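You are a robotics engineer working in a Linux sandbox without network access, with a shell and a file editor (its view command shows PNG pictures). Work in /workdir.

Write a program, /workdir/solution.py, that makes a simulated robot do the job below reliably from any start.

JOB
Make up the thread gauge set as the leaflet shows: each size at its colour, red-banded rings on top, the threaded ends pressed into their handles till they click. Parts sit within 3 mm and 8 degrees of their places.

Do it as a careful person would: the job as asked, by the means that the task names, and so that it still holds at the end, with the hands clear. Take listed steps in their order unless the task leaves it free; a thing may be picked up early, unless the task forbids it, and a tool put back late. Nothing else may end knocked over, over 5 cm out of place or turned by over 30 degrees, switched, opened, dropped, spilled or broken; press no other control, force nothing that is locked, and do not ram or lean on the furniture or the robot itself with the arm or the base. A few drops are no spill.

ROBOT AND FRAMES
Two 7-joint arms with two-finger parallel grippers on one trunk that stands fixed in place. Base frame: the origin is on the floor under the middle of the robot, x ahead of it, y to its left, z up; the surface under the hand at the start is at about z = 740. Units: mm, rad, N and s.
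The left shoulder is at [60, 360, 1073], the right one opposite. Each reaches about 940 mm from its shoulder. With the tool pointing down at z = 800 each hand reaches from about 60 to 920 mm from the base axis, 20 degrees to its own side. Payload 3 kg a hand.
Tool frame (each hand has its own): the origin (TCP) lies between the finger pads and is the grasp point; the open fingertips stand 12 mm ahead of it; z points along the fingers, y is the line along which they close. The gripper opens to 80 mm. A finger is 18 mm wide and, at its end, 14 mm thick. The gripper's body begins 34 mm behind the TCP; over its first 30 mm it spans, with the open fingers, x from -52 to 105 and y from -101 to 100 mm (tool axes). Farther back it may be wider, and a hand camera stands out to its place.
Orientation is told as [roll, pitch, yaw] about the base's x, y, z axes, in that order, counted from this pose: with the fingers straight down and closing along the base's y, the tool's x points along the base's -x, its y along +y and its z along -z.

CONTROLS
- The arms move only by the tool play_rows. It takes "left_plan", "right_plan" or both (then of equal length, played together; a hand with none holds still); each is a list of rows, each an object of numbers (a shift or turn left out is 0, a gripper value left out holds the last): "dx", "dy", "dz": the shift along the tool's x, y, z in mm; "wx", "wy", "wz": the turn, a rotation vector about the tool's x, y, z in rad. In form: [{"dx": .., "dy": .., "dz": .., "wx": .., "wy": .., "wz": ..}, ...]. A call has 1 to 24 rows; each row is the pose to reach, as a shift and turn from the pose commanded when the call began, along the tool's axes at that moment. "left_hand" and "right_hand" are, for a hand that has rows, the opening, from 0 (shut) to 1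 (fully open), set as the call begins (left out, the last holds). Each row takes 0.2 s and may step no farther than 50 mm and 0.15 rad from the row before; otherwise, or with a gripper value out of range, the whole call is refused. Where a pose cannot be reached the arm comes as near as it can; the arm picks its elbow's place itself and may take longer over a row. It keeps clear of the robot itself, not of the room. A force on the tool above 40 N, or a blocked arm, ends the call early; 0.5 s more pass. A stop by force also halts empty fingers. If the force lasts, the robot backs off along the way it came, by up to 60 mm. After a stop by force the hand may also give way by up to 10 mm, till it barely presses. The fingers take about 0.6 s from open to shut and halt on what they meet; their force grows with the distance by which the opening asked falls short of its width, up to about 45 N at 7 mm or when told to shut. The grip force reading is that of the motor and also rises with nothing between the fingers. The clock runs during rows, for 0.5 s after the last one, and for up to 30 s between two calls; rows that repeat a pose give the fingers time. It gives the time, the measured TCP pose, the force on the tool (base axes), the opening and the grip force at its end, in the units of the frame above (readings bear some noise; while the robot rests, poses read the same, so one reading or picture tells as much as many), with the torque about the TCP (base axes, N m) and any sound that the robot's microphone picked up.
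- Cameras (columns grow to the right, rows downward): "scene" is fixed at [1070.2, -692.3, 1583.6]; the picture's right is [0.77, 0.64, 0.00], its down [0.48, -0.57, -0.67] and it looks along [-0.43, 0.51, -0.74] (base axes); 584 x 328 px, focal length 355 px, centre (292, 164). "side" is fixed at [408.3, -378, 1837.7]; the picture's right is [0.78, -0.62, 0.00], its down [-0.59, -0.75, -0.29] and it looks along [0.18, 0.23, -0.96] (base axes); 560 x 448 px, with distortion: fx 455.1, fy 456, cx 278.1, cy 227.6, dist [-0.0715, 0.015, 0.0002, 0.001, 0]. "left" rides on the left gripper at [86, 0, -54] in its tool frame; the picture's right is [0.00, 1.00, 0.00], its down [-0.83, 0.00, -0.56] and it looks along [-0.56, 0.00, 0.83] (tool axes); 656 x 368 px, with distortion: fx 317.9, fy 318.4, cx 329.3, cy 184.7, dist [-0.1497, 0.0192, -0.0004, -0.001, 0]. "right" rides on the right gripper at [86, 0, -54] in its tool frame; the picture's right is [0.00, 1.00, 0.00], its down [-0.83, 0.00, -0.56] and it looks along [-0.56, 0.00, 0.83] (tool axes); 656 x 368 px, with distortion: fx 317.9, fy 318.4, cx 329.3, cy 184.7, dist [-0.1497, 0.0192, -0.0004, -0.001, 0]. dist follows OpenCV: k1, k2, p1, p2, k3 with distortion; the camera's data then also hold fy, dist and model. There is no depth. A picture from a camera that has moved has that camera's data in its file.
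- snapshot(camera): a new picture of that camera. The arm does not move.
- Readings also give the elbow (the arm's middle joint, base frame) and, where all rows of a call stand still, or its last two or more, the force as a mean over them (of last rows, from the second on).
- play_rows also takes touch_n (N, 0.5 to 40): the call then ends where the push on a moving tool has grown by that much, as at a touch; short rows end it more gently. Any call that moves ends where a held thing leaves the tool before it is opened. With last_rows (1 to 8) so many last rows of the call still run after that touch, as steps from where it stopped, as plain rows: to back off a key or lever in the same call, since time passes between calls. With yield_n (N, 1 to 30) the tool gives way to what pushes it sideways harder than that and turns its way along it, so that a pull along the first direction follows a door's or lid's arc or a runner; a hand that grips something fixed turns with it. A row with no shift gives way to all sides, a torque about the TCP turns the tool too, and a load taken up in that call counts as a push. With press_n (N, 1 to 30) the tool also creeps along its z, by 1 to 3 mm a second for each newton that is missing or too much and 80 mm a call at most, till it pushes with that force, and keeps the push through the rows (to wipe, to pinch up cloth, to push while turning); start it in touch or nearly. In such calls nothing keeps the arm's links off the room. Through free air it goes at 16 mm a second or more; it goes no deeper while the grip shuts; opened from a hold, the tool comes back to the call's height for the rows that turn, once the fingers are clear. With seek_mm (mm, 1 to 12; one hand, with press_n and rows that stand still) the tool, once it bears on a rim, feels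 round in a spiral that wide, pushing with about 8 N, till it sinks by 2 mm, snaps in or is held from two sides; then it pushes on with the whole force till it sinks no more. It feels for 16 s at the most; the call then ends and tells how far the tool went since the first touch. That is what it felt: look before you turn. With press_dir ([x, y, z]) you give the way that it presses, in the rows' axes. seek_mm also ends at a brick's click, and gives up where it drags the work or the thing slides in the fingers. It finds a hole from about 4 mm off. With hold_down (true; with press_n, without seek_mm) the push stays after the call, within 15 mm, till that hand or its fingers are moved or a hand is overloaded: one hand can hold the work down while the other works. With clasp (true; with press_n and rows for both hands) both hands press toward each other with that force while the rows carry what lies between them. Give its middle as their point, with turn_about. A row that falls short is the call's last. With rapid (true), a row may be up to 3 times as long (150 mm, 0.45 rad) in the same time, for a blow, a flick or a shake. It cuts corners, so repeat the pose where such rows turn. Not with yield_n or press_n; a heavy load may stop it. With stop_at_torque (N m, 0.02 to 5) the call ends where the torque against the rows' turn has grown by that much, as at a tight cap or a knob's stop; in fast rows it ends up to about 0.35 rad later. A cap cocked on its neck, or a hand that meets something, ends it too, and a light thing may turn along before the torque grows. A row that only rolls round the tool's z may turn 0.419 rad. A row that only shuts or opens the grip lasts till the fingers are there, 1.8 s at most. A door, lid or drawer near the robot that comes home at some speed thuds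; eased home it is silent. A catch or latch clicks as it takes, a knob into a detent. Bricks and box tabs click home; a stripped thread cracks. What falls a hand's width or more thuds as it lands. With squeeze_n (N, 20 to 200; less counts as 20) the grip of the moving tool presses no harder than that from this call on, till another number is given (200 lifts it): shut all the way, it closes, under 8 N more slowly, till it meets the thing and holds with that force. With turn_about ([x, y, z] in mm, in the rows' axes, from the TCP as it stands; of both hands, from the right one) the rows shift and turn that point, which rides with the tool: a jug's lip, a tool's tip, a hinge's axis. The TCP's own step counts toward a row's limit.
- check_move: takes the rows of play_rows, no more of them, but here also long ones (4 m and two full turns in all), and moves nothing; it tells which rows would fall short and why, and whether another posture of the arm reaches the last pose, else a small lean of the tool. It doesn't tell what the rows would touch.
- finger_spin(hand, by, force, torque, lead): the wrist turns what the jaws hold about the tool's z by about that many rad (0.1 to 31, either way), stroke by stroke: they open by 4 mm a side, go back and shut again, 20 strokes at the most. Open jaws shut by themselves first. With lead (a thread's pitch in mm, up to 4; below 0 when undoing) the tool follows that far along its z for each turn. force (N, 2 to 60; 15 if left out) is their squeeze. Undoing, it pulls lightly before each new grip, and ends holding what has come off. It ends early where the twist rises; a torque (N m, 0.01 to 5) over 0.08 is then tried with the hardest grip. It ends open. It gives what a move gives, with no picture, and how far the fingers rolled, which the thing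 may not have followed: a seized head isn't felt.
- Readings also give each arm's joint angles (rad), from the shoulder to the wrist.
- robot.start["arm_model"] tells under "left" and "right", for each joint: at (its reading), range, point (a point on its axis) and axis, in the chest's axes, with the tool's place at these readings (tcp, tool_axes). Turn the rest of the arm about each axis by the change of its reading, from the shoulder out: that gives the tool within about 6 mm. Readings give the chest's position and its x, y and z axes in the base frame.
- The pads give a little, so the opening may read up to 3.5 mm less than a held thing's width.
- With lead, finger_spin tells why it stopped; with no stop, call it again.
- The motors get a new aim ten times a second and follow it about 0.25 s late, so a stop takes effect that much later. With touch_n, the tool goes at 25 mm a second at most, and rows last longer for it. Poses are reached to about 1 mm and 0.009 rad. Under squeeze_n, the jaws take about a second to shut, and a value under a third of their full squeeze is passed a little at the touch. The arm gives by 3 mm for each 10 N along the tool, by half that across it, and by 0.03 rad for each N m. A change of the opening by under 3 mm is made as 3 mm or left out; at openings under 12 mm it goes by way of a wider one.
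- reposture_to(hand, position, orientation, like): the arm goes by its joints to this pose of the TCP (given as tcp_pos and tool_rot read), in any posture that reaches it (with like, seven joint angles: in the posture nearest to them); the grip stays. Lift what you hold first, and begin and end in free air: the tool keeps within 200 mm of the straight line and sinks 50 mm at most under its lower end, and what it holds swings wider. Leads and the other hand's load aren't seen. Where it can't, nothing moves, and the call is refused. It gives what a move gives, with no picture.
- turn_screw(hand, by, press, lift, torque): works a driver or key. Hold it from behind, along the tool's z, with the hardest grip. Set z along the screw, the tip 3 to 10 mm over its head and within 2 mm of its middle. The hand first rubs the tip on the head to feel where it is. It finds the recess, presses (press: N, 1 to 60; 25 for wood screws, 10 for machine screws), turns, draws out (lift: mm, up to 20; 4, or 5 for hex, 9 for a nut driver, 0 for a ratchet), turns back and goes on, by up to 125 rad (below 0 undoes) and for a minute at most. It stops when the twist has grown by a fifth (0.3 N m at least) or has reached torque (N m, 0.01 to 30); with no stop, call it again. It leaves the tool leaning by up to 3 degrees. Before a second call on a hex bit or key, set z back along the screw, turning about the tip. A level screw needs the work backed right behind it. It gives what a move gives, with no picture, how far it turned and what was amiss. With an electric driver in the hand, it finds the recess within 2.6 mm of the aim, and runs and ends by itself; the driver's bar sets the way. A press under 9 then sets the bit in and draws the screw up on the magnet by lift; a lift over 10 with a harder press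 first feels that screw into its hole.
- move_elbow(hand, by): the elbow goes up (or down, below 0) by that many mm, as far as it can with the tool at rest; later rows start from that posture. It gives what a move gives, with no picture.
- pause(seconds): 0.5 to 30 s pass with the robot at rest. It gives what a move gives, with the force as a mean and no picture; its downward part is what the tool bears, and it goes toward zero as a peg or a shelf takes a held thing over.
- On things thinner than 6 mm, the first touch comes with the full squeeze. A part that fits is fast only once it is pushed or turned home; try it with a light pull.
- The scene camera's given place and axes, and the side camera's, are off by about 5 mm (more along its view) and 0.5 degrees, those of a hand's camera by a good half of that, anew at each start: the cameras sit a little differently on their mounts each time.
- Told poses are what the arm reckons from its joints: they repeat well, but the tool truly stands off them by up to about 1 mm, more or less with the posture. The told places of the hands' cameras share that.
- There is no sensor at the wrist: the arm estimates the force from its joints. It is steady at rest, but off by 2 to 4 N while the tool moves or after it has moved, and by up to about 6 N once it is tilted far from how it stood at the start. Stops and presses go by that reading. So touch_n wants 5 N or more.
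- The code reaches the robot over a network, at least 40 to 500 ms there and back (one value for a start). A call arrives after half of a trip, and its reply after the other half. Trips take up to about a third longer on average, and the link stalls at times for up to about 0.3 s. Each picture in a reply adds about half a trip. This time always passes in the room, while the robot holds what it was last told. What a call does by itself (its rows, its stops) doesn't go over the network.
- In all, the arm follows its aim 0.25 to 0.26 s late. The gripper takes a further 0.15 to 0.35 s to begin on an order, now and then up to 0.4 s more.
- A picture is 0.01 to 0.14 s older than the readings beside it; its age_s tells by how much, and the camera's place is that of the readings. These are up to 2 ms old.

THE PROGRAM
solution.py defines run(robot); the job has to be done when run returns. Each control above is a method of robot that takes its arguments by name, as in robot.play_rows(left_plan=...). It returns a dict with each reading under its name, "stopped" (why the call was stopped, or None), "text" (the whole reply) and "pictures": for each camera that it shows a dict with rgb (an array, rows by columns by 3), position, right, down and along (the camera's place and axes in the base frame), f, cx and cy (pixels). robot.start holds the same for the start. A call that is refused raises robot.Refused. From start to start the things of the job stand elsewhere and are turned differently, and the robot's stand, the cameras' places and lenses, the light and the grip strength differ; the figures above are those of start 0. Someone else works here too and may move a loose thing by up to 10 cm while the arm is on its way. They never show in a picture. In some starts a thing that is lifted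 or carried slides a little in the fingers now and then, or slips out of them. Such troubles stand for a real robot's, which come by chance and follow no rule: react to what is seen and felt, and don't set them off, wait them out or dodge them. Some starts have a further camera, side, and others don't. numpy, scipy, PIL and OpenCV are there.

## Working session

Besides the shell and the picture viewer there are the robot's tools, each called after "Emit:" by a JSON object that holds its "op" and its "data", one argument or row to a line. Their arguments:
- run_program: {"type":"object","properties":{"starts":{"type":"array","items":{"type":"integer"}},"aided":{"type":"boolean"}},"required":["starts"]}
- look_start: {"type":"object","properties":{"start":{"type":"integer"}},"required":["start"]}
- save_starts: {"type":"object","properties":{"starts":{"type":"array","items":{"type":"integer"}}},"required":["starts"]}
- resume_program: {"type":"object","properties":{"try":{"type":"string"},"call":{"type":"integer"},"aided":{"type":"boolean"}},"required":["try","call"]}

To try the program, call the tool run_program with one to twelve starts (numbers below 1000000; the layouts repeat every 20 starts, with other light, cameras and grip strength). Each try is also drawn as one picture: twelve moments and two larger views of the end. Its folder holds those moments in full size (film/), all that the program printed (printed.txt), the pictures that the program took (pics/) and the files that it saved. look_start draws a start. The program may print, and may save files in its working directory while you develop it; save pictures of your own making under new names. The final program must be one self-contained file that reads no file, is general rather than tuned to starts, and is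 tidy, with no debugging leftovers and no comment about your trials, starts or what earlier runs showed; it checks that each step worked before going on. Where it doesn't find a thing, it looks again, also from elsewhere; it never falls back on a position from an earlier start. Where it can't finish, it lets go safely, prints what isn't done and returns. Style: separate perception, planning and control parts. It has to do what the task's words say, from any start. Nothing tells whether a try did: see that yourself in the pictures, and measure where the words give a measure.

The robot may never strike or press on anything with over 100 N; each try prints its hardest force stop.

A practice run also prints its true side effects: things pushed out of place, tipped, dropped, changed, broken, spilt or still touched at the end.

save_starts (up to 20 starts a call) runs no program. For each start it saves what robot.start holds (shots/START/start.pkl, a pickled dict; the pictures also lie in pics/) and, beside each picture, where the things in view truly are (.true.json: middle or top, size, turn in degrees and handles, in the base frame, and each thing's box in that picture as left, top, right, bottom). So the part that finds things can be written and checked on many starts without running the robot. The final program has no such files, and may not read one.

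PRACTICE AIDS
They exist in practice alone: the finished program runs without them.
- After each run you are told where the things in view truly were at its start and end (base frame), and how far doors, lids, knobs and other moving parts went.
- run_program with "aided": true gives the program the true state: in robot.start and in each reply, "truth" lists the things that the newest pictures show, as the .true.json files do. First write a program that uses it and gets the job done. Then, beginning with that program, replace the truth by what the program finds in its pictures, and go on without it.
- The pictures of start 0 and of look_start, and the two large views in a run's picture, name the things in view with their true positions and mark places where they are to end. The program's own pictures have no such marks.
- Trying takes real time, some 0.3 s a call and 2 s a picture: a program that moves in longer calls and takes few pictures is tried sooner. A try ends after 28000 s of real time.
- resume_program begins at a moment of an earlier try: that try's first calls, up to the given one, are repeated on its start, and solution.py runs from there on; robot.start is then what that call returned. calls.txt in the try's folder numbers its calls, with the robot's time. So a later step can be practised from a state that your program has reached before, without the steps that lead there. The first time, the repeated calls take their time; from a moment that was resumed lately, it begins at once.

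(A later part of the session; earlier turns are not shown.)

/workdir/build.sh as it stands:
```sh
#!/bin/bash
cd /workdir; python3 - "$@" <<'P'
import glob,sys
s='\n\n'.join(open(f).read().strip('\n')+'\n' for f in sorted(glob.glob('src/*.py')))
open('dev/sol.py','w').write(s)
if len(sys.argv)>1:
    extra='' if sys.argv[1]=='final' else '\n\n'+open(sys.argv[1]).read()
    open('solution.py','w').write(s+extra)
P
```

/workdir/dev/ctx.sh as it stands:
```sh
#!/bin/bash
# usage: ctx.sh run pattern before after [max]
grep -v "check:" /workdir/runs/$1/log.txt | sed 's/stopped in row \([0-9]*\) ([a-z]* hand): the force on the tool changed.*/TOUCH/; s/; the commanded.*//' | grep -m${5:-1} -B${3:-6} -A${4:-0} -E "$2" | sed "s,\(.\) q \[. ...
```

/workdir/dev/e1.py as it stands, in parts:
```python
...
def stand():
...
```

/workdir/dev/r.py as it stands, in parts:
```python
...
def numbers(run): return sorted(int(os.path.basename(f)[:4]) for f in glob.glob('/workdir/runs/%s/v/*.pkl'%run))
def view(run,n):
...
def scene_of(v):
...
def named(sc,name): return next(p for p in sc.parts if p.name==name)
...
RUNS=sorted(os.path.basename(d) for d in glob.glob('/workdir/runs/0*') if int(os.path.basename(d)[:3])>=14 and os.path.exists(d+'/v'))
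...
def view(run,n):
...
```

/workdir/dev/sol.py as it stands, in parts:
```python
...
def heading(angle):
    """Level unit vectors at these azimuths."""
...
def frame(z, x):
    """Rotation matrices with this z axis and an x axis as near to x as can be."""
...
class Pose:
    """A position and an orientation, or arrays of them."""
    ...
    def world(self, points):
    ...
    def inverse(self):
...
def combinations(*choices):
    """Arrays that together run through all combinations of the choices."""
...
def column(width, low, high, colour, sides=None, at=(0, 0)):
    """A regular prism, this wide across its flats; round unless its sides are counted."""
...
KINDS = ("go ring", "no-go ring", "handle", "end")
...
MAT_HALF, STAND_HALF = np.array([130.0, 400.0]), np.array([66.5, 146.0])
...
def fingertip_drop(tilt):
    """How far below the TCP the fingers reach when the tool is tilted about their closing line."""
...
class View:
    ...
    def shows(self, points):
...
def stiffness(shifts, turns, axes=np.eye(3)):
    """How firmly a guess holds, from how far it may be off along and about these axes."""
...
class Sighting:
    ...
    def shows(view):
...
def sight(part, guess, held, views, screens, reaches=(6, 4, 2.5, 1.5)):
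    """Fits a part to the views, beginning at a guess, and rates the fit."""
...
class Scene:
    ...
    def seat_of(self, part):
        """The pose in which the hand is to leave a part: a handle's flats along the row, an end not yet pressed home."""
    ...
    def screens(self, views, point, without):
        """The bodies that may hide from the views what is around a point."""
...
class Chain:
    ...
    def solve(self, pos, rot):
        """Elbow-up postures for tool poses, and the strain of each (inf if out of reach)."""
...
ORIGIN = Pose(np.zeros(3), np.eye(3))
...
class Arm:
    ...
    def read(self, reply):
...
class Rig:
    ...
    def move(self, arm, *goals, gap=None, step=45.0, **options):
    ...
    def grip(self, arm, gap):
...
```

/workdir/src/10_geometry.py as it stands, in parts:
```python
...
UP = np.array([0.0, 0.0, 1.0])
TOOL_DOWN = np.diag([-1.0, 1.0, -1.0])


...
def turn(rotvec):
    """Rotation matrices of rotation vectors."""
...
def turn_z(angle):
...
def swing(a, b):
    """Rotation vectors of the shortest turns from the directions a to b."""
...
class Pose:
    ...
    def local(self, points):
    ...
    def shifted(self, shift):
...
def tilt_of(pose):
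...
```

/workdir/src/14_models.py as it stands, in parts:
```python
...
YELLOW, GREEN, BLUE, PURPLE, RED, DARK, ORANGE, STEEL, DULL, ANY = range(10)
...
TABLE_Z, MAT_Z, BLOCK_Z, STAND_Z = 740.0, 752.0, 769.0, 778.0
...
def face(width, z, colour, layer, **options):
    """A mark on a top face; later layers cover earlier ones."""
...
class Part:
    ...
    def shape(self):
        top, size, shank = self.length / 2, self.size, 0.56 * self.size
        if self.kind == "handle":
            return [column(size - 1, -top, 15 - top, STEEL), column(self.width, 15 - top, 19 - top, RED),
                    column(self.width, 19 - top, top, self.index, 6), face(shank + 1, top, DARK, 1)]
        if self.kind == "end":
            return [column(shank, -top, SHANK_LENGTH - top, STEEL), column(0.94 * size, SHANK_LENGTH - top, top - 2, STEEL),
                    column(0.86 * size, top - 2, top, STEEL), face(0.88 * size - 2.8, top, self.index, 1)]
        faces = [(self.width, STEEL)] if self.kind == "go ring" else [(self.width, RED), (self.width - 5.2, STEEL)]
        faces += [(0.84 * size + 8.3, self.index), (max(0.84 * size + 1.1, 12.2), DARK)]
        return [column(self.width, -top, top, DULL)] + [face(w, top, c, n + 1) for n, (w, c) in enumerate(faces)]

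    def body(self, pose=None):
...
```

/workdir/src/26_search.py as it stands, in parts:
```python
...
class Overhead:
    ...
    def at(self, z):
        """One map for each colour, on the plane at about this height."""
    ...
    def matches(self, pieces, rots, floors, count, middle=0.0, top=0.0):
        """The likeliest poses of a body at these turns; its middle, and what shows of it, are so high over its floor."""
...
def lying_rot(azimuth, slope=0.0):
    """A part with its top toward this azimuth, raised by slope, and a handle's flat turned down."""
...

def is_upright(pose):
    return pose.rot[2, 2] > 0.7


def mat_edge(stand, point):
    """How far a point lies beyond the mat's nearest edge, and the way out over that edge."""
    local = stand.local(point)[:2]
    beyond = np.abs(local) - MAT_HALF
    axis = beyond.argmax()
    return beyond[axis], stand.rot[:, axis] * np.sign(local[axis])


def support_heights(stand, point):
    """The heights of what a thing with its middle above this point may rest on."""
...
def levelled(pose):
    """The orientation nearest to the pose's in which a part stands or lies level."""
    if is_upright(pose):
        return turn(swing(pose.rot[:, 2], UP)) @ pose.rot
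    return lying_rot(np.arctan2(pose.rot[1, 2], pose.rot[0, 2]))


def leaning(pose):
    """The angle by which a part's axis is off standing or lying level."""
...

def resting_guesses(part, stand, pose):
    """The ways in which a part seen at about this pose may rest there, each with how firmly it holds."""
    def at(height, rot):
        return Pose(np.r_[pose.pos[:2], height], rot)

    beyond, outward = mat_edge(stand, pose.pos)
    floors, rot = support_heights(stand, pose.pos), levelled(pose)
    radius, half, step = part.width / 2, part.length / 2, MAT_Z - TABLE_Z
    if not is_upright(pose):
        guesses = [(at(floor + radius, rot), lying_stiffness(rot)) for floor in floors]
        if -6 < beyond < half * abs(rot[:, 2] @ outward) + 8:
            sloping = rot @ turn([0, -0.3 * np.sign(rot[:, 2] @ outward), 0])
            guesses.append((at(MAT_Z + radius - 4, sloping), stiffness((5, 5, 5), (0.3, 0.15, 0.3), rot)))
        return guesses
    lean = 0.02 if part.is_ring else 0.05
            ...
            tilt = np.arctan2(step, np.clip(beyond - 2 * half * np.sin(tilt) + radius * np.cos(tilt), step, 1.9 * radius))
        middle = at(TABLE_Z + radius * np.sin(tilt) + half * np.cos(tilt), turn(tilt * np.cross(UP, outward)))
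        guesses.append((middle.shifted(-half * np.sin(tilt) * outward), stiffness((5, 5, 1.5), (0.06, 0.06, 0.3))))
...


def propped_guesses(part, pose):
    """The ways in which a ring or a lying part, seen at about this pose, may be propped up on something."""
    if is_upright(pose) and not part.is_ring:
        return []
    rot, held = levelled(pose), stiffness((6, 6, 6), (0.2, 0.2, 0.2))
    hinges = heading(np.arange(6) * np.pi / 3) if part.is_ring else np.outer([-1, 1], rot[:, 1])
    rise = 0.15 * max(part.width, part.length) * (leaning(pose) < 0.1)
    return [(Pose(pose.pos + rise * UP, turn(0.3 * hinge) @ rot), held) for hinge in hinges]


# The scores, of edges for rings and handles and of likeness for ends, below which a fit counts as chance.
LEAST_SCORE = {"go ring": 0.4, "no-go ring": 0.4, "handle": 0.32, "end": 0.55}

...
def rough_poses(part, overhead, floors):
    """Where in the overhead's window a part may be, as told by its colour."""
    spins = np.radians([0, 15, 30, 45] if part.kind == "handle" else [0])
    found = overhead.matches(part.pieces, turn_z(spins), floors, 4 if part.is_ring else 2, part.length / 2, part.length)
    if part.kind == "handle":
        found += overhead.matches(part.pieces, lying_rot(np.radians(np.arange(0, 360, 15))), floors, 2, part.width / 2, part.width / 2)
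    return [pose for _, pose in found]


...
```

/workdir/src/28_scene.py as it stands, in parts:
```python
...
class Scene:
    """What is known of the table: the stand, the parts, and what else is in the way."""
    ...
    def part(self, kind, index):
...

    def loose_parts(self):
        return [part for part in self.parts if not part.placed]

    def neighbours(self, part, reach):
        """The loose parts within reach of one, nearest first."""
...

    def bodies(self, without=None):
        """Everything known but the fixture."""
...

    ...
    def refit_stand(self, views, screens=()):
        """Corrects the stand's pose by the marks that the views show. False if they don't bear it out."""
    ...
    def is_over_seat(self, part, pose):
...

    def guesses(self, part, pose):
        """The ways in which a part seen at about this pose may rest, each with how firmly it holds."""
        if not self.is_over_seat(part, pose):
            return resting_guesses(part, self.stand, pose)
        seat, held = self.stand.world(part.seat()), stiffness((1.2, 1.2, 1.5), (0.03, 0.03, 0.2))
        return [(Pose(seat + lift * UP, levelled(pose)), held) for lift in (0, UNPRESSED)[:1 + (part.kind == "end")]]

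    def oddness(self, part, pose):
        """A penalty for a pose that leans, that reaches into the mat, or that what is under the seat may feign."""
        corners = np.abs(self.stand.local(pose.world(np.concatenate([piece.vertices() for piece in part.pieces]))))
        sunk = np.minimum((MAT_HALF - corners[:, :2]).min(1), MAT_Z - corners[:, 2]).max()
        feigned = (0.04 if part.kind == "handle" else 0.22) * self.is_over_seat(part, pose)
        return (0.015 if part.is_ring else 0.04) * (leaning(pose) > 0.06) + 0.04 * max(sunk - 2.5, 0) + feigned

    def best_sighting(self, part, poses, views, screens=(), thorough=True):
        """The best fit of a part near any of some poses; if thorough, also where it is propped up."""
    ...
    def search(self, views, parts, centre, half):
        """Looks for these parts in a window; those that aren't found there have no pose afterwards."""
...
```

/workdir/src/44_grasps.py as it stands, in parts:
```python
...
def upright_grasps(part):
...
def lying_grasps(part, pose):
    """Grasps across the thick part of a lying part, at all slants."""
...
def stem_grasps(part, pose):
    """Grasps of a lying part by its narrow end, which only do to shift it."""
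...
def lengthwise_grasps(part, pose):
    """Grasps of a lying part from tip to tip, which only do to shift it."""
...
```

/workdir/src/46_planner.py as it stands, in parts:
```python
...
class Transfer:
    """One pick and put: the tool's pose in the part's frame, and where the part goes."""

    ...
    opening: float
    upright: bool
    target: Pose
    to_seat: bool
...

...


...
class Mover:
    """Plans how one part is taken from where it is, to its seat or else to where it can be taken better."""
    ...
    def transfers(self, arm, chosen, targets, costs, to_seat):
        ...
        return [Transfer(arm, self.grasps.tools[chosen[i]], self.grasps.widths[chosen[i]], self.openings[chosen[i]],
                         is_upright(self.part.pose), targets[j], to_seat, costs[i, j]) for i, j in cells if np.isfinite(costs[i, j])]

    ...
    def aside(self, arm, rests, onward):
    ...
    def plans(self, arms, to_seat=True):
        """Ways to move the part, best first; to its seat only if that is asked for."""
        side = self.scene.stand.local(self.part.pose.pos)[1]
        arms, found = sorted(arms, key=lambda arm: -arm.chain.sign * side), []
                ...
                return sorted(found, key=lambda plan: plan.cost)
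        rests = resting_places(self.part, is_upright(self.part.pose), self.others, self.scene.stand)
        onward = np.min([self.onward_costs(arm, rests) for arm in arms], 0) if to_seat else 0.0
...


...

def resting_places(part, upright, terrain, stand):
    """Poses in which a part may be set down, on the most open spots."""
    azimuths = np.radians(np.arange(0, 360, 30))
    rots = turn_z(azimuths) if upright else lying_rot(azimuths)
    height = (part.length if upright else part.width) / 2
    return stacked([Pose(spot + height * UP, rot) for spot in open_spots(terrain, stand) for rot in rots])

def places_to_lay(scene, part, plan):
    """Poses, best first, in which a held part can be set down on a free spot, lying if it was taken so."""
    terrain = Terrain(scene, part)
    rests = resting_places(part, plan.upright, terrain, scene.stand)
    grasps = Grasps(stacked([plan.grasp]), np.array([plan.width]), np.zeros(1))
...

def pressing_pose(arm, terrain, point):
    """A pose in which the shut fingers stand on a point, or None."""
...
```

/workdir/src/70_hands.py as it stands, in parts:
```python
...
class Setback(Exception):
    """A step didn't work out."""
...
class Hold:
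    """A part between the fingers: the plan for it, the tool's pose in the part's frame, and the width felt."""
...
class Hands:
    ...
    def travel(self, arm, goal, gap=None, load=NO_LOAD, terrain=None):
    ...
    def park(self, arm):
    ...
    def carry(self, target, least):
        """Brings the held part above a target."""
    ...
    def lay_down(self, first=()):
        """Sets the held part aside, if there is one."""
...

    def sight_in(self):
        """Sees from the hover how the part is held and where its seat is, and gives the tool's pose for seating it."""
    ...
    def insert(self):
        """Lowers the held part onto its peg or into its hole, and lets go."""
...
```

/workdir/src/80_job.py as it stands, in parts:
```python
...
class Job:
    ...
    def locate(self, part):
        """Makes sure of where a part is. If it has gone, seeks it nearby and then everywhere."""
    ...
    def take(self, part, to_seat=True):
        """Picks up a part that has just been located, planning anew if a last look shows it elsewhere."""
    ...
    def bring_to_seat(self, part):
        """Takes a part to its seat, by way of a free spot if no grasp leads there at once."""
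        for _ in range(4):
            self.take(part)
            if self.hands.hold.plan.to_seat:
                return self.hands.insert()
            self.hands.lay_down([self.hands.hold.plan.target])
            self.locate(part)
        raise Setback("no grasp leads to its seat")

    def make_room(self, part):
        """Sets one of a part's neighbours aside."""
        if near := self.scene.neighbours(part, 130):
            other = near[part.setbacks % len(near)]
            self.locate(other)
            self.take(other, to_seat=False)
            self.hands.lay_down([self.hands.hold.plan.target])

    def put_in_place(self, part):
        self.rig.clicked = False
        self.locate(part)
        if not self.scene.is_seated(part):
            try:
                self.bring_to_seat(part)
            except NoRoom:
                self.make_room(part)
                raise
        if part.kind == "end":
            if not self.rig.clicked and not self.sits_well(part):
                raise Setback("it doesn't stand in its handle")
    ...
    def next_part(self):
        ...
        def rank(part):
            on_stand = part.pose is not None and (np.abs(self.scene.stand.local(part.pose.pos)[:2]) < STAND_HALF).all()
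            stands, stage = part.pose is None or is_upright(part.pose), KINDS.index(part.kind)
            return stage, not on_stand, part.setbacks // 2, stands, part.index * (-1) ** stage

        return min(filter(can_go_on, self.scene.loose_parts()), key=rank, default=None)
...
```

View /workdir/v/a.png

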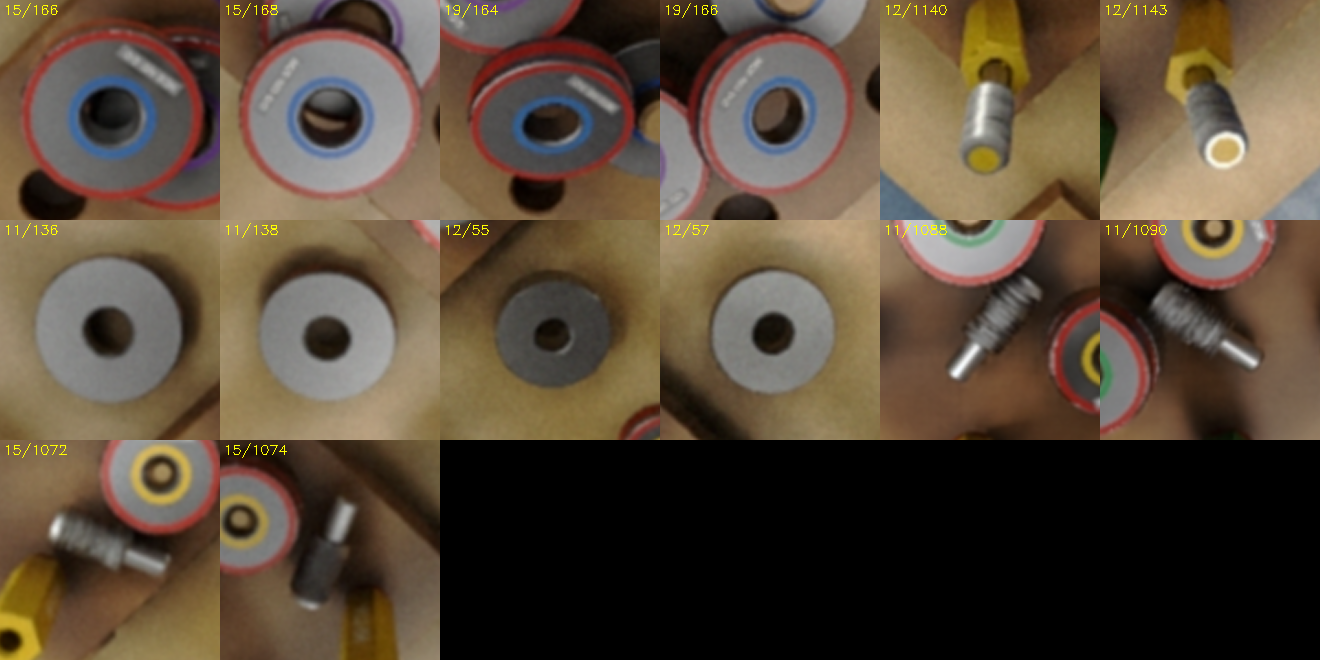

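```bash
cd /workdir && cp -r src v/src_ctx6a && python3 - <<'E'
import re
def sub(f,a,b):
    s=open('src/'+f).read(); assert s.count(a)==1,(f,a,s.count(a)); open('src/'+f,'w').write(s.replace(a,b))
sub('14_models.py','''        faces = [(self.width, STEEL)] if self.kind == "go ring" else [(self.width, RED), (self.width - 5.2, STEEL)]
        faces += [(0.84 * size + 8.3, self.index), (max(0.84 * size + 1.1, 12.2), DARK)]
        return [column(self.width, -top, top, DULL)] + [face(w, top, c, n + 1) for n, (w, c) in enumerate(faces)]
''','''        bore = max(0.84 * size + 1.1, 12.2)
        faces = [(self.width, STEEL)] if self.kind == "go ring" else [(self.width, RED), (self.width - 5.2, STEEL)]
        faces += [(0.84 * size + 8.3, self.index), (bore, DARK)]
        underside = [column(self.width, -top - 0.02, -top, STEEL), column(bore, -top - 0.04, -top, DARK)]
        return [column(self.width, -top, top, DULL), *underside] + [face(w, top, c, n + 1) for n, (w, c) in enumerate(faces)]
''')
sub('26_search.py','''def is_upright(pose):
    return pose.rot[2, 2] > 0.7
''','''def is_upright(pose):
    return pose.rot[2, 2] > 0.7


def is_face_down(pose):
    return pose.rot[2, 2] < -0.7


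def is_lying(pose):
    return not is_upright(pose) and not is_face_down(pose)
''')
sub('26_search.py','''    if is_upright(pose):
        return turn(swing(pose.rot[:, 2], UP)) @ pose.rot
    return lying_rot(np.arctan2(pose.rot[1, 2], pose.rot[0, 2]))
''','''    if is_lying(pose):
        return lying_rot(np.arctan2(pose.rot[1, 2], pose.rot[0, 2]))
    return turn(swing(pose.rot[:, 2], np.sign(pose.rot[2, 2]) * UP)) @ pose.rot
''')
sub('26_search.py','''def resting_guesses(part, stand, pose):
    """The ways in which a part seen at about this pose may rest there, each with how firmly it holds."""''','''def resting_guesses(part, stand, pose, floors):
    """The ways in which a part seen at about this pose may rest on floors there, each with how firmly it holds."""''')
sub('26_search.py','''    beyond, outward = mat_edge(stand, pose.pos)
    floors, rot = support_heights(stand, pose.pos), levelled(pose)
''','''    (beyond, outward), rot = mat_edge(stand, pose.pos), levelled(pose)
''')
sub('26_search.py','''    if not is_upright(pose):
        guesses = [(at(floor + radius''','''    if is_lying(pose):
        guesses = [(at(floor + radius''')
sub('26_search.py','''turn(tilt * np.cross(UP, outward)))''','''turn(tilt * np.cross(UP, outward)) @ rot)''')
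sub('26_search.py','''    """The ways in which a ring or a lying part, seen at about this pose, may be propped up on something."""
    if is_upright(pose) and not part.is_ring:
        return []
''','''    """The ways in which a part seen at about this pose may be propped up on something, or stuck high in its hole."""
    if is_upright(pose) and not part.is_ring:
        return [(pose.shifted(6 * UP * (leaning(pose) < 0.1)), stiffness((3, 3, 3), (0.15, 0.15, 0.2)))]
''')
sub('26_search.py','''    """Where in the overhead's window a part may be, as told by its colour."""
    spins = np.radians([0, 15, 30, 45] if part.kind == "handle" else [0])
    found = overhead.matches(part.pieces, turn_z(spins), floors, 4 if part.is_ring else 2, part.length / 2, part.length)
    if part.kind == "handle":
        found += overhead.matches(part.pieces, lying_rot(np.radians(np.arange(0, 360, 15))), floors, 2, part.width / 2, part.width / 2)
''','''    """Where in the overhead's window a part may be. After a mishap, a ring may be face down or on the seated ones."""
    def standing(rots, floors, count):
        return overhead.matches(part.pieces, rots, floors, count, part.length / 2, part.length)

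    found = standing(turn_z(np.radians([0, 15, 30, 45] if part.kind == "handle" else [0])), floors, 4 if part.is_ring else 2)
    if part.kind == "handle":
        found += overhead.matches(part.pieces, lying_rot(np.radians(np.arange(0, 360, 15))), floors, 2, part.width / 2, part.width / 2)
    if part.is_ring and part.setbacks:
        found += standing([FLIP], floors, 6) + standing([np.eye(3)], {STAND_Z + 26: floors[STAND_Z]}, 2)
''')
sub('10_geometry.py','''TOOL_DOWN = np.diag([-1.0, 1.0, -1.0])
''','''TOOL_DOWN = FLIP = np.diag([-1.0, 1.0, -1.0])
''')
sub('28_scene.py','''    def guesses(self, part, pose):
        """The ways in which a part seen at about this pose may rest, each with how firmly it holds."""
        if not self.is_over_seat(part, pose):
            return resting_guesses(part, self.stand, pose)
''','''    def floors_under(self, part, point):
        """The heights of what a part above this point may rest on, the other rings included."""
        rings = [ring for ring in self.parts if ring.is_ring and ring.pose and ring is not part]
        rings = [ring for ring in rings if np.linalg.norm((ring.pose.pos - point)[:2]) < ring.width / 2 + 5]
        return support_heights(self.stand, point) + [ring.pose.pos[2] + ring.length / 2 for ring in rings]

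    def guesses(self, part, pose):
        """The ways in which a part seen at about this pose may rest, each with how firmly it holds."""
        if not self.is_over_seat(part, pose):
            return resting_guesses(part, self.stand, pose, self.floors_under(part, pose.pos))
''')
E
./build.sh; cd dev; cat > e41.py <<'E'
from r import *
import re
def seekcase(run,n,name,dbg=True):
    N=numbers(run); ks=[k for k in N if k>=n][:2]; V=[view(run,k) for k in ks]; t=V[1].R['truth'][name]; c=np.array(t['centre']); sc=scene_of(V[1]); p=named(sc,name); p.setbacks=1
    F=[]; so=share_out
    def spy(found): F[:]=found; return so(found)
    globals_=Scene.search.__globals__; globals_['share_out']=spy
    centre=V[0].eye+V[0].camera.rot[:,2]*260
    sc.refit_stand(V); sc.search(V,[p],centre,np.array([180,180])); globals_['share_out']=so
    print(run,ks,name,'true',sc.stand.local(c).round(),t['tilt'],'->',p.pose and ((p.pose.pos-c).round(1),round(np.degrees(tilt_of(p.pose)))))
    if dbg: print('     ',[(round(float(f.merit),2),int(np.linalg.norm(f.pose.pos-c)),round(np.degrees(tilt_of(f.pose)))) for f in sorted(F,key=lambda f:-f.merit)[:5]])
if __name__=='__main__':
    for run in [r for r in RUNS if int(r[:3])>=17]:
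        L=open('/workdir/runs/%s/log.txt'%run).read().split('\n'); N=numbers(run); seen=set()
        for l in L:
            if m:=re.search(r'^(\d+) \d+ +SEEK (M\d+ (no-)?go ring)',l):
                if m[2] in seen: continue
                seen.add(m[2]); ks=[k for k in N if k<=int(m[1])][-2:]; seekcase(run,ks[0],m[2])
E
time python3 e41.py
```

```text
018_start5 [169, 171] M12 no-go ring true [-81. 238. 757.] 0 -> (array([ 0.1, -0.2, -0. ]), 0)
      [(0.59, 0, 0), (-0.06, 0, 180), (-0.11, 172, 180), (-0.17, 169, 180), (-0.31, 121, 180)]
018_start8 [145, 147] M16 no-go ring true [-143.  294.  753.] 20 -> (array([-0.4,  0.2, -0.3]), 21)
      [(0.55, 0, 21), (0.07, 2, 154), (-0.08, 109, 180), (-0.14, 155, 180), (-0.17, 247, 180)]
018_start8 [179, 181] M12 no-go ring true [ -4. 180. 757.] 0 -> (array([-0.4,  0.2,  0. ]), 1)
      [(0.57, 0, 1), (-0.01, 1, 180), (-0.09, 79, 180), (-0.19, 135, 180), (-0.24, 82, 180)]
019_start20 [68, 70] M20 go ring true [-191. -114.  749.] 0 -> (array([-0. ,  0.1, -0.6]), 0)
      [(0.57, 0, 0), (0.44, 0, 180), (-0.09, 234, 179), (-0.2, 188, 180), (-0.46, 193, 0)]
019_start26 [108, 110] M24 no-go ring true [ -74. -310.  759.] 0 -> (array([-0.5, -0.5, -0.9]), 0)
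      [(0.59, 1, 0), (-0.05, 1, 179), (-0.31, 110, 180), (-0.33, 86, 180), (-0.4, 167, 180)]
019_start27 [130, 132] M24 no-go ring true [-134. -280.  758.] 24 -> (array([ 0. , -0. , -1.6]), 24)
      [(0.55, 1, 24), (0.01, 2, 148), (-0.08, 239, 179), (-0.19, 207, 0), (-0.25, 187, 180)]
019_start30 [88, 90] M24 go ring true [ -79. -186.  762.] 0 -> (array([-0.7,  1.2, -0.2]), 0)
      [(0.58, 1, 0), (0.58, 1, 180), (-0.0, 162, 167), (-0.02, 193, 180), (-0.26, 158, 1)]
020_start11 [136, 138] M20 no-go ring true [  -9. -188.  758.] 180 -> (array([-0.5, -0.5,  0.3]), 180)
      [(0.6, 0, 180), (-0.1, 108, 1), (-0.19, 171, 180), (-0.27, 32, 180), (-0.27, 173, 180)]
020_start11 [217, 219] M16 no-go ring true [-124.  181.  758.] 0 -> (array([ 0.2,  0. , -0.1]), 1)
      [(0.59, 0, 1), (-0.02, 1, 180), (-0.14, 200, 180), (-0.23, 149, 180), (-0.33, 172, 180)]
020_start11 [261, 263] M12 no-go ring true [-19. 113. 797.] 0 -> (array([ 0.3,  0.4, -0.5]), 1)
      [(0.37, 0, 1), (0.37, 0, 1), (0.37, 0, 1), (-0.0, 158, 180), (-0.07, 3, 180)]
020_start12 [55, 57] M16 go ring true [ -1. 192. 760.] 180 -> (array([-0.5, -0.3, -0.6]), 180)
      [(0.54, 0, 180), (0.12, 0, 0), (-0.06, 208, 180), (-0.14, 98, 180), (-0.32, 149, 180)]
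020_start12 [217, 220] M20 go ring true [-106. -199.  761.] 0 -> (array([-0.4, -0.1, -0.6]), 1)
      [(0.58, 0, 1), (0.57, 0, 179), (0.22, 103, 0), (-0.08, 214, 179), (-0.26, 193, 180)]
020_start12 [829, 831] M24 no-go ring true [-19. -99. 806.] 0 -> (array([ 0.4, -0.4, -1.8]), 1)
      [(0.36, 1, 1), (0.36, 1, 1), (0.36, 1, 1), (-0.25, 77, 180), (-0.27, 155, 180)]
020_start15 [76, 78] M20 go ring true [-87. -72. 775.] 35 -> (array([-0.3, -0.5, -1. ]), 30)
      [(0.42, 1, 30), (0.11, 13, 180), (0.08, 13, 0), (-0.16, 126, 179), (-0.26, 131, 180)]
020_start15 [131, 133] M24 no-go ring true [ -29. -164.  775.] 34 -> (array([ 0.5, -0.8, -2.1]), 33)
      [(0.45, 2, 33), (0.06, 15, 1), (-0.06, 15, 179), (-0.24, 72, 180), (-0.38, 166, 180)]
020_start15 [166, 168] M20 no-go ring true [  -8. -119.  819.] 0 -> (array([-0.3, -0.3, -0.2]), 0)
      [(0.58, 0, 0), (-0.03, 36, 180), (-0.17, 26, 1), (-0.17, 99, 180), (-0.25, 25, 0)]
020_start17 [38, 40] M12 go ring true [-42. 119. 785.] 0 -> (array([-0.3,  0.1, -0.3]), 0)
      [(0.6, 0, 0), (0.58, 0, 180), (0.01, 2, 0), (-0.08, 92, 180), (-0.25, 6, 0)]
020_start17 [94, 96] M20 go ring true [-36. -73. 802.] 39 -> (array([-0.1,  0.1, -1.9]), 36)
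      [(0.41, 1, 36), (0.06, 14, 1), (0.04, 15, 180), (-0.19, 87, 180), (-0.24, 75, 180)]
020_start17 [129, 131] M24 go ring true [  -2. -167.  776.] 33 -> (array([ 0.5, -0.2, -2.5]), 32)
      [(0.46, 2, 32), (0.12, 14, 1), (0.12, 14, 179), (0.03, 190, 13), (0.02, 189, 167)]
020_start17 [224, 226] M12 no-go ring true [-18. 114. 798.] 0 -> (array([-0.5, -0.4,  0.1]), 1)
      [(0.37, 0, 1), (0.37, 0, 1), (0.37, 0, 1), (-0.09, 3, 180), (-0.16, 62, 1)]
020_start19 [74, 76] M20 go ring true [-142. -105.  757.] 20 -> (array([ 0.2, -0.5, -0. ]), 20)
      [(0.53, 0, 20), (0.46, 0, 160), (-0.14, 34, 155), (-0.35, 182, 180), (-0.36, 182, 0)]
020_start19 [128, 130] M24 no-go ring true [ -68. -158.  776.] 40 -> (array([ 1.1,  0.3, -7.7]), 28)
      [(0.16, 7, 28), (0.1, 16, 1), (-0.03, 17, 180), (-0.21, 115, 180), (-0.27, 81, 180)]
020_start19 [164, 166] M20 no-go ring true [  4. -52. 811.] 20 -> (array([ 2.5, -0.8, -6.2]), 15)
      [(0.2, 6, 15), (0.02, 13, 15), (-0.03, 28, 1), (-0.07, 29, 1), (-0.11, 40, 180)]
real	0m32.513s
user	0m31.887s
sys	0m0.550s
```

```bash
cd /workdir && cat > dev/ed.py <<'E'
def sub(f,a,b):
    s=open('/workdir/src/'+f).read(); assert s.count(a)==1,(f,a,s.count(a)); open('/workdir/src/'+f,'w').write(s.replace(a,b))
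E
cd dev; python3 - <<'E'
from ed import sub
sub('28_scene.py','''        """A penalty for a pose that leans, that reaches into the mat, or that what is under the seat may feign."""''',
'''        """A penalty for a pose that leans, that reaches into the mat, or that something else may feign."""''')
sub('28_scene.py','''        feigned = (0.04 if part.kind == "handle" else 0.22) * self.is_over_seat(part, pose)
''','''        feigned = (0.04 if part.kind == "handle" else 0.22) * self.is_over_seat(part, pose) + 0.2 * is_face_down(pose)
''')
sub('44_grasps.py','''    if is_upright(pose):
        return upright_grasps(part)
    return lying_grasps(part, pose) + stem_grasps(part, pose) + lengthwise_grasps(part, pose)
''','''    if is_lying(pose):
        return lying_grasps(part, pose) + stem_grasps(part, pose) + lengthwise_grasps(part, pose)
    grasps = upright_grasps(part)
    return replace(grasps, tools=Pose(np.zeros(3), FLIP) * grasps.tools) if is_face_down(pose) else grasps
''')
sub('46_planner.py','''    """One pick and put: the tool's pose in the part's frame, and where the part goes."""''','''    """One pick and put: the tool's pose in the part's frame, where the part is, and where it goes."""''')
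sub('46_planner.py','''    upright: bool
''','''    source: Pose
''')
sub('46_planner.py','''                         is_upright(self.part.pose), targets[j], to_seat''','''                         self.part.pose, targets[j], to_seat''')
sub('46_planner.py','''resting_places(self.part, is_upright(self.part.pose), self.others''','''resting_places(self.part, self.part.pose, self.others''')
sub('46_planner.py','''def resting_places(part, upright, terrain, stand):
    """Poses in which a part may be set down, on the most open spots."""
    azimuths = np.radians(np.arange(0, 360, 30))
    rots = turn_z(azimuths) if upright else lying_rot(azimuths)
    height = (part.length if upright else part.width) / 2
''','''def resting_places(part, like, terrain, stand):
    """Poses in which a part may be set down on the most open spots, the same way up as in another pose."""
    rots = turn_z(np.radians(np.arange(0, 360, 30))) @ levelled(like)
    height = (part.width if is_lying(like) else part.length) / 2
''')
sub('46_planner.py','''can be set down on a free spot, lying if it was taken so."""''','''can be set down on a free spot, the way up that it was taken."""''')
sub('46_planner.py','''resting_places(part, plan.upright, terrain''','''resting_places(part, plan.source, terrain''')
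sub('46_planner.py','''def pressing_pose(''','''def meeting(giver, taker, ring, grasp):
    """The pose in the air at which a ring can change hands, and the taker's grasp, crosswise from its top."""
    rolls, sides = combinations(np.radians(np.arange(0, 360, 30)), [-1, 1])
    rings = Pose(np.tile([500.0, 0, 1030], (len(rolls), 1)), frame([0, taker.chain.sign, 0], UP) @ turn_z(rolls))
    height = fingertip_drop(0.0) + 1.5 - ring.length / 2
    grasps = Pose(np.tile(height * UP, (len(rolls), 1)), frame(-UP, sides[:, None] * grasp.rot[:, 1]))
    strains = sum(arm.chain.solve(tools.pos, tools.rot)[1] for arm, tools in ((giver, rings * grasp), (taker, rings * grasps)))
    return rings[strains.argmin()], grasps[strains.argmin()]


def pressing_pose(''')
sub('70_hands.py','''    def sight_in(self):''','''    def turn_over(self):
        """Passes a ring that is held by its underside to the other hand, which lays it down face up."""
        hold, giver = self.hold, self.hold.plan.arm
        taker, back = self.rig.other(giver), Pose(-70 * UP, np.eye(3))
        ring, grasp = meeting(giver, taker, hold.part, hold.grasp)
        if self.carry(ring, 0) and self.travel(taker, ring * grasp * back, 80):
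            self.rig.move(taker, giver.pose * hold.grasp.inverse() * grasp, step=10, touch_n=self.TOUCH)
            self.rig.grip(taker, 0)
        if abs(taker.gap - hold.width) < 3:
            self.hold = Hold(hold.part, replace(hold.plan, arm=taker, source=ORIGIN), grasp, taker.gap)
        free = self.rig.other(self.hold.plan.arm)
        self.rig.grip(free, 80)
        self.rig.move(free, free.pose * back, step=15)
        self.park(free)
        self.lay_down()

    def sight_in(self):''')
sub('80_job.py','''        for _ in range(4):
            self.take(part)
            if self.hands.hold.plan.to_seat:
                return self.hands.insert()
            self.hands.lay_down([self.hands.hold.plan.target])
            self.locate(part)
        raise Setback("no grasp leads to its seat")

    def make_room(self, part):
        """Sets one of a part's neighbours aside."""
        if near := self.scene.neighbours(part, 130):
            other = near[part.setbacks % len(near)]
            self.locate(other)
            self.take(other, to_seat=False)
            self.hands.lay_down([self.hands.hold.plan.target])
''','''        for _ in range(4):
            self.take(part)
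            plan = self.hands.hold.plan
            if plan.to_seat:
                return self.hands.insert()
            if is_face_down(plan.source):
                self.hands.turn_over()
            else:
                self.hands.lay_down([plan.target])
            self.locate(part)
        raise Setback("no grasp leads to its seat")

    def set_aside(self, part):
        self.locate(part)
        part.placed = False
        self.take(part, to_seat=False)
        self.hands.lay_down([self.hands.hold.plan.target])

    def make_room(self, part):
        """Sets one of a part's loose neighbours aside, or digs it out from among the seated parts."""
        if self.scene.is_at_stand(part, 30) and part.setbacks % 2:
            while (near := self.scene.liftable(part)) and not Mover(self.scene, part).plans(self.rig.arms, False):
                self.set_aside(near[0])
            self.set_aside(part)
        elif near := self.scene.neighbours(part, 130):
            self.set_aside(near[part.setbacks // 2 % len(near)])
''')
sub('80_job.py','''            on_stand = part.pose is not None and (np.abs(self.scene.stand.local(part.pose.pos)[:2]) < STAND_HALF).all()
            stands, stage = part.pose is None or is_upright(part.pose), KINDS.index(part.kind)
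            return stage, not on_stand, part.setbacks // 2, stands, part.index * (-1) ** stage
''','''            stands, stage = part.pose is None or is_upright(part.pose), KINDS.index(part.kind)
            return stage, not self.scene.is_at_stand(part), part.setbacks // 2, stands, part.index * (-1) ** stage
''')
sub('28_scene.py','''    def loose_parts(self):''','''    def is_at_stand(self, part, margin=0):
        return part.pose is not None and (np.abs(self.stand.local(part.pose.pos)[:2]) < STAND_HALF + margin).all()

    def loose_parts(self):''')
sub('28_scene.py','''    def bodies(self, without=None):''','''    def liftable(self, part):
        """The seated rings and handles near a part that have nothing on top of them, nearest first."""
        seated = [other for other in self.parts if other.placed]
        apart = {other: np.linalg.norm((other.pose.pos - part.pose.pos)[:2]) for other in seated if other.kind != "end"}
        return sorted((other for other in apart if apart[other] < 130 and other not in map(self.below, seated)), key=apart.get)

    def bodies(self, without=None):''')
sub('46_planner.py','''        """Ways to move the part, best first; to its seat only if that is asked for."""
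''','''        """Ways to move the part, best first; to its seat only if that is asked for and it isn't face down."""
        to_seat = to_seat and not is_face_down(self.part.pose)
''')
E
cd ..; ./build.sh; grep -n "upright" dev/t_log.py dev/e19.py; cat dev/e19.py
```

```text
dev/e19.py:15:        for p in sorted([p for p in S.parts if p.kind==kind],key=lambda p:is_upright(p.pose)):
dev/e19.py:20:                if b.cost>4.5 or not b.to_seat or (b.cost>2.5 and is_upright(p.pose)): out.append('%s%d%s %s%.1f b%d o%.0f h%d'%(kind[0].upper(),p.size,'' if b.to_seat else '>',b.arm.side[0],b.cost,pitch(b.grasp),(b.opening-b.width)/2,b.grasp.pos[2])+(' a%d'%np.degrees(np.arctan2(tool.rot[1,2],tool.rot[0,2])) if b.to_seat else ' w%d'%b.width))
import sys,time; sys.path.insert(0,'dev')
from d import *
cv2.setNumThreads(1)
def scene_of(s):
    Z=pickle.load(open('v/scene%d.pkl'%s,'rb')); S=Scene(); S.stand=Pose(**Z['stand']); S.leaflet=Body(leaflet_body(ORIGIN).pieces,Pose(**Z['leaflet']))
    S.cloths=[Body([Prism(*q) for q in p],Pose(**o)) for p,o in Z['cloths']]
    D=load(s)
    for p,z in zip(S.parts,Z['parts']): p.pose=z and Pose(**z)
    return S,[Arm(D['start'],x) for x in('left','right')]
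def pitch(g): return np.degrees(np.arctan2(g.rot[2,0],-g.rot[2,2]))
if __name__=='__main__':
  for s in map(int,sys.argv[1:]):
    S,A=scene_of(s); out=[]; t=time.time()
    for kind in KINDS:
        for p in sorted([p for p in S.parts if p.kind==kind],key=lambda p:is_upright(p.pose)):
            for k in range(3):
                P=Mover(S,p).plans(A)
                if not P: out.append(p.name+' NONE'); p.pose=S.seat_of(p); break
                b=P[0]; tool=b.target*b.grasp
                if b.cost>4.5 or not b.to_seat or (b.cost>2.5 and is_upright(p.pose)): out.append('%s%d%s %s%.1f b%d o%.0f h%d'%(kind[0].upper(),p.size,'' if b.to_seat else '>',b.arm.side[0],b.cost,pitch(b.grasp),(b.opening-b.width)/2,b.grasp.pos[2])+(' a%d'%np.degrees(np.arctan2(tool.rot[1,2],tool.rot[0,2])) if b.to_seat else ' w%d'%b.width))
                p.pose=b.target
                if b.to_seat: break
            p.placed=True
    print(s,round(time.time()-t),' | '.join(out),flush=True)
```

```bash
cd /workdir/dev; python3 - <<'E'
from ed import sub
sub('80_job.py','''        if self.scene.is_at_stand(part, 30) and part.setbacks % 2:''','''        if self.scene.is_on_stand(part):''')
sub('80_job.py','''near[part.setbacks // 2 % len(near)]''','''near[part.setbacks % len(near)]''')
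sub('80_job.py','''not self.scene.is_at_stand(part), ''','''not self.scene.is_on_stand(part), ''')
sub('28_scene.py','''    def is_at_stand(self, part, margin=0):
        return part.pose is not None and (np.abs(self.stand.local(part.pose.pos)[:2]) < STAND_HALF + margin).all()''','''    def is_on_stand(self, part):
        return part.pose is not None and (np.abs(self.stand.local(part.pose.pos)[:2]) < STAND_HALF).all()''')
E
cd ..; ./build.sh; cd dev; cat > e42.py <<'E'
# replay of reviews of upright ends and handles: how often does the 'stuck' guess win?
from r import *
import re
cv2.setNumThreads(1)
n=0
for run in sys.argv[1:]:
    L=open('/workdir/runs/%s/log.txt'%run).read().split('\n'); N=numbers(run)
    for l in L:
        if m:=re.search(r'^(\d+) \d+ +review (M\d+ (end|handle)) (True|False) \[(.*?)\]',l):
            if min(map(float,m[5].split(',')))>=0.25: continue
            v=view(run,[k for k in N if k<=int(m[1])][-1]); sc=scene_of(v); p=named(sc,m[2]); t=v.R['truth'][m[2]]
            if not is_upright(p.pose): continue
            sc.refit_stand([v]); n+=1
            a=sc.best_sighting(p,[p.pose],[v],thorough=False); b=sc.best_sighting(p,[p.pose],[v])
            if b.merit>a.merit and b.merit>-0.05: print(run,v.n,m[2],'tilt',t['tilt'],'flat %.2f'%a.merit,(a.pose.pos-t['centre']).round(1),'stuck %.2f'%b.merit,(b.pose.pos-t['centre']).round(1),round(np.degrees(tilt_of(b.pose))),flush=True)
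print(n)
E
export OMP_NUM_THREADS=1 OPENBLAS_NUM_THREADS=1; cd ../runs; A=$(ls -d 017* 018*); B=$(ls -d 019* 020*); cd ../dev; (python3 e42.py $A > ../v/o0.txt 2>&1 &) ; python3 e42.py $B > ../v/o1.txt 2>&1; sleep 5; cat ../v/o0.txt; head -40 ../v/o1.txt
```

```text
017_start17 392 M20 handle tilt 0 flat -0.00 [-1.  -0.9  0.3] stuck 0.01 [-1.4 -0.8  3.4] 4
018_start24 265 M16 handle tilt 0 flat 0.09 [-1.2 -0.1  0.4] stuck 0.09 [-1.9 -0.3  4.1] 1
47
47
```

```bash
cd /workdir/dev; ./ctx.sh 020_start12 '^1140 ' 12 14; cat > e43.py <<'E'
from r import *
run='020_start12'
for n in [k for k in numbers(run) if 1130<k<1175]:
    v=view(run,n); sc=scene_of(v); p=named(sc,'M12 end'); t=v.R['truth'][p.name]; c=np.array(t['centre'])
    if not v.shows(c[None])[0]: continue
    sc.refit_stand([v]); g=sc.seat_of(p); scr=sc.screens([v],g.pos,p)
    print(n,t['tilt'],(c-g.pos).round(1),end=' ')
    for lift,held in((0,stiffness((1.2,1.2,1.5),(.03,.03,.2))),(6,stiffness((3,3,3),(.15,.15,.2))),(6,stiffness((4,4,4),(.25,.25,.2)))):
        s=sight(p,g.shifted(lift*UP),held,[v],scr); print('| %.2f'%s.merit,(s.pose.pos-c).round(1),round(np.degrees(tilt_of(s.pose))),end=' ')
    print()
E
python3 e43.py
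```

```text
1140 12 [3.8 2.6 7.4] | -0.04 [-1.8 -2.5 -6. ] 0 | 0.10 [-3.7 -3.1 -3.1] 4 | 0.12 [-3.4 -2.8 -3.7] 5 
1143 12 [4.5 1.3 7.1] | -0.35 [-2.9 -0.5 -7.1] 0 | -0.12 [-5.   1.9 -1.4] 13 | 0.01 [-4.6  1.9 -2.3] 14 
1156 11 [3.5 1.1 6.9] | -0.55 [-3.5 -1.1 -6.9] 0 | -0.55 [-3.5 -1.1 -0.9] 0 | -0.55 [-3.5 -1.1 -0.9] 0 
1164 11 [4.  1.4 7.3] | -0.56 [-4.  -2.4 -7.3] 0 | -0.08 [-3.1 -3.6 -1.9] 8 | -0.06 [-2.5 -2.5 -2.5] 8 
1170 11 [4.1 1.1 7.1] | -0.56 [-4.1 -1.5 -7.7] 0 | -0.07 [-2.9 -2.8 -0.9] 9 | -0.09 [-2.9 -2.8 -0.9] 9 
1174 11 [3.9 2.1 7.2] | 0.00 [-1.9 -2.2 -6. ] 0 | 0.04 [-4.  -3.3 -0.5] 4 | 0.08 [-4.1 -2.2 -4. ] 7 
```

```bash
cd /workdir/dev; cat > e43.py <<'E'
from r import *
run='020_start12'; ims=[]
for n in [k for k in numbers(run) if 1130<k<1200]:
    v=view(run,n); sc=scene_of(v); p=named(sc,'M12 end'); t=v.R['truth'][p.name]; c=np.array(t['centre'])
    if not v.shows(c[None])[0]: continue
    sc.refit_stand([v]); g=sc.seat_of(p); scr=sc.screens([v],g.pos,p)
    print(n,t['tilt'],(c-g.pos).round(1),int(np.linalg.norm(v.eye-c)),end=' ')
    F=[]
    for h in heading(np.arange(6)*np.pi/3):
        rot=turn(0.2*h)@g.rot; foot=g.pos+(7-p.length/2)*UP
        F.append(sight(p,Pose(foot+rot[:,2]*p.length/2,rot),stiffness((2,2,3),(.1,.1,.2)),[v],scr))
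    s=max(F,key=lambda s:s.merit); print('| %.2f'%s.merit,(s.pose.pos-c).round(1),round(np.degrees(tilt_of(s.pose))))
E
python3 e43.py
```

```text
1140 12 [3.8 2.6 7.4] 179 | 0.25 [-0.3 -0.5 -1.1] 13
1143 12 [4.5 1.3 7.1] 181 | 0.55 [-0.3  0.2 -0.9] 12
1156 11 [3.5 1.1 6.9] 232 | -0.55 [-3.5 -5.  -0.3] 11
1164 11 [4.  1.4 7.3] 226 | 0.02 [-3.2 -4.3  1.4] 10
1170 11 [4.1 1.1 7.1] 226 | 0.04 [ 0.3  1.6 -0.5] 10
1174 11 [3.9 2.1 7.2] 179 | 0.30 [-0.2 -0.3 -1.4] 13
1177 11 [4.4 1.7 6.9] 180 | 0.50 [-0.1 -0.3 -0.4] 11
1179 11 [4.7 2.3 6.9] 424 | 0.12 [ 0.2 -0.3  0.4] 15
1180 11 [5.4 1.8 7.4] 564 | 0.12 [-4.8 -5.2  1. ] 15
1194 11 [4.6 1.5 6.9] 177 | 0.71 [-0.8 -0.4 -1.3] 13
1197 11 [4.2 2.2 7.1] 214 | -0.46 [-3.5  0.9  1.6] 11
```

```bash
cd /workdir/dev; python3 - <<'E'
from ed import sub
s=open('/workdir/src/26_search.py').read(); i=s.index('def propped_guesses'); j=s.index('# The scores, of edges')
sub('26_search.py',s[i:j],'''def propped_guesses(part, pose):
    """The ways in which a part seen at about this pose may be propped up on something, or an end be cocked in its hole."""
    rot, flat = levelled(pose), leaning(pose) < 0.1
    hinges = np.outer([-1, 1], rot[:, 1]) if is_lying(pose) else heading(np.arange(6) * np.pi / 3)
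    if part.is_ring or is_lying(pose):
        middle = pose.pos + 0.15 * max(part.width, part.length) * flat * UP
        return [(Pose(middle, tilted), stiffness((6, 6, 6), (0.2, 0.2, 0.2))) for tilted in turn(0.3 * hinges) @ rot]
    foot, held = pose.world(-part.length / 2 * UP) + 7 * flat * UP, stiffness((2, 2, 3), (0.1, 0.1, 0.2))
    return [(Pose(foot + part.length / 2 * tilted[:, 2], tilted), held) for tilted in turn(0.2 * hinges) @ rot if part.kind == "end"]


''')
E
cd ..; ./build.sh; cd dev; export OMP_NUM_THREADS=1 OPENBLAS_NUM_THREADS=1; cd ../runs; A=$(ls -d 017* 018*); B=$(ls -d 019* 020*); cd ../dev; (python3 e42.py $A > ../v/o0.txt 2>&1 &) ; python3 e42.py $B > ../v/o1.txt 2>&1; sleep 5; cat ../v/o0.txt; head -40 ../v/o1.txt; cd ..; (python3 dev/e19.py 0 1 2 3 4 5 6 7 8 9 > v/o0.txt 2>&1 &) ; python3 dev/e19.py 10 11 12 13 14 15 16 17 18 19 > v/o1.txt 2>&1; sleep 20; cat v/o0.txt v/o1.txt | cut -c1-200
```

```text
47
47
0 12 E12> l8.3 b89 o8 h-16 w6 | E20> r6.4 b-89 o8 h9 w20
1 13 H24> r6.2 b-105 o8 h19 w33 | E16> l8.8 b110 o8 h0 w42 | E20> r8.1 b-90 o8 h0 w44
2 15 E20> r7.4 b180 o8 h0 w43 | E24> r7.0 b180 o8 h0 w45
3 14 H16> l10.9 b180 o2 h0 w75 | E12> l8.3 b89 o8 h-16 w6 | E16> l7.6 b-82 o4 h-1 w16 | E20 r4.9 b82 o8 h19 a-14
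4 15 H20> r9.1 b180 o2 h0 w75 | H24> r6.6 b-105 o8 h10 w33 | E12> l8.9 b-89 o8 h-16 w6 | E16 l5.0 b82 o8 h14 a14
5 14 H24> r9.6 b180 o2 h0 w75 | E12> l8.4 b-89 o8 h-16 w6
6 15 E12> l7.9 b89 o8 h-1 w12 | E20> r8.7 b90 o8 h0 w44
7 16 E12 l5.4 b82 o2 h9 a-135 | E16> l7.7 b180 o8 h0 w41 | E20> r7.4 b180 o8 h0 w43
8 16 N16 l2.7 b24 o8 h10 a179 | E12> l8.5 b180 o8 h0 w39 | E16> l7.8 b180 o8 h0 w41 | E24> r7.1 b180 o8 h0 w45
9 13 E20> r7.7 b180 o8 h0 w43
10 13 E12> l8.5 b180 o8 h0 w39 | E16> l7.3 b89 o8 h-1 w16
11 11 H20> r6.9 b89 o8 h-34 w19 | E12 l4.6 b82 o8 h9 a-119
12 16 H20> r9.6 b180 o2 h0 w75 | H24> r6.3 b-105 o8 h19 w33 | E12> l8.3 b180 o8 h0 w39 | E16> l7.6 b180 o8 h0 w41
13 16 E12 l6.2 b82 o4 h19 a-119 | E16> l7.8 b180 o8 h0 w41 | E20> r7.5 b-89 o8 h-22 w11 | E24> r7.0 b180 o8 h0 w45
14 14 E12 l5.4 b82 o2 h9 a-119 | E20> r7.3 b180 o8 h0 w43
15 13 E12 l4.6 b82 o8 h9 a-105 | E20> r8.4 b110 o8 h0 w44
16 12 H16> l6.5 b-82 o9 h11 w24
17 12 E12 l4.6 b82 o8 h9 a-120 | E20 r5.6 b-68 o8 h9 a134
18 16 H20> r7.2 b-89 o8 h-34 w19 | H24> r6.6 b-105 o8 h19 w33 | E20> r6.5 b89 o8 h4 w20
19 14 H16> l6.9 b-89 o9 h0 w24 | E16> l10.7 b90 o4 h0 w42
```

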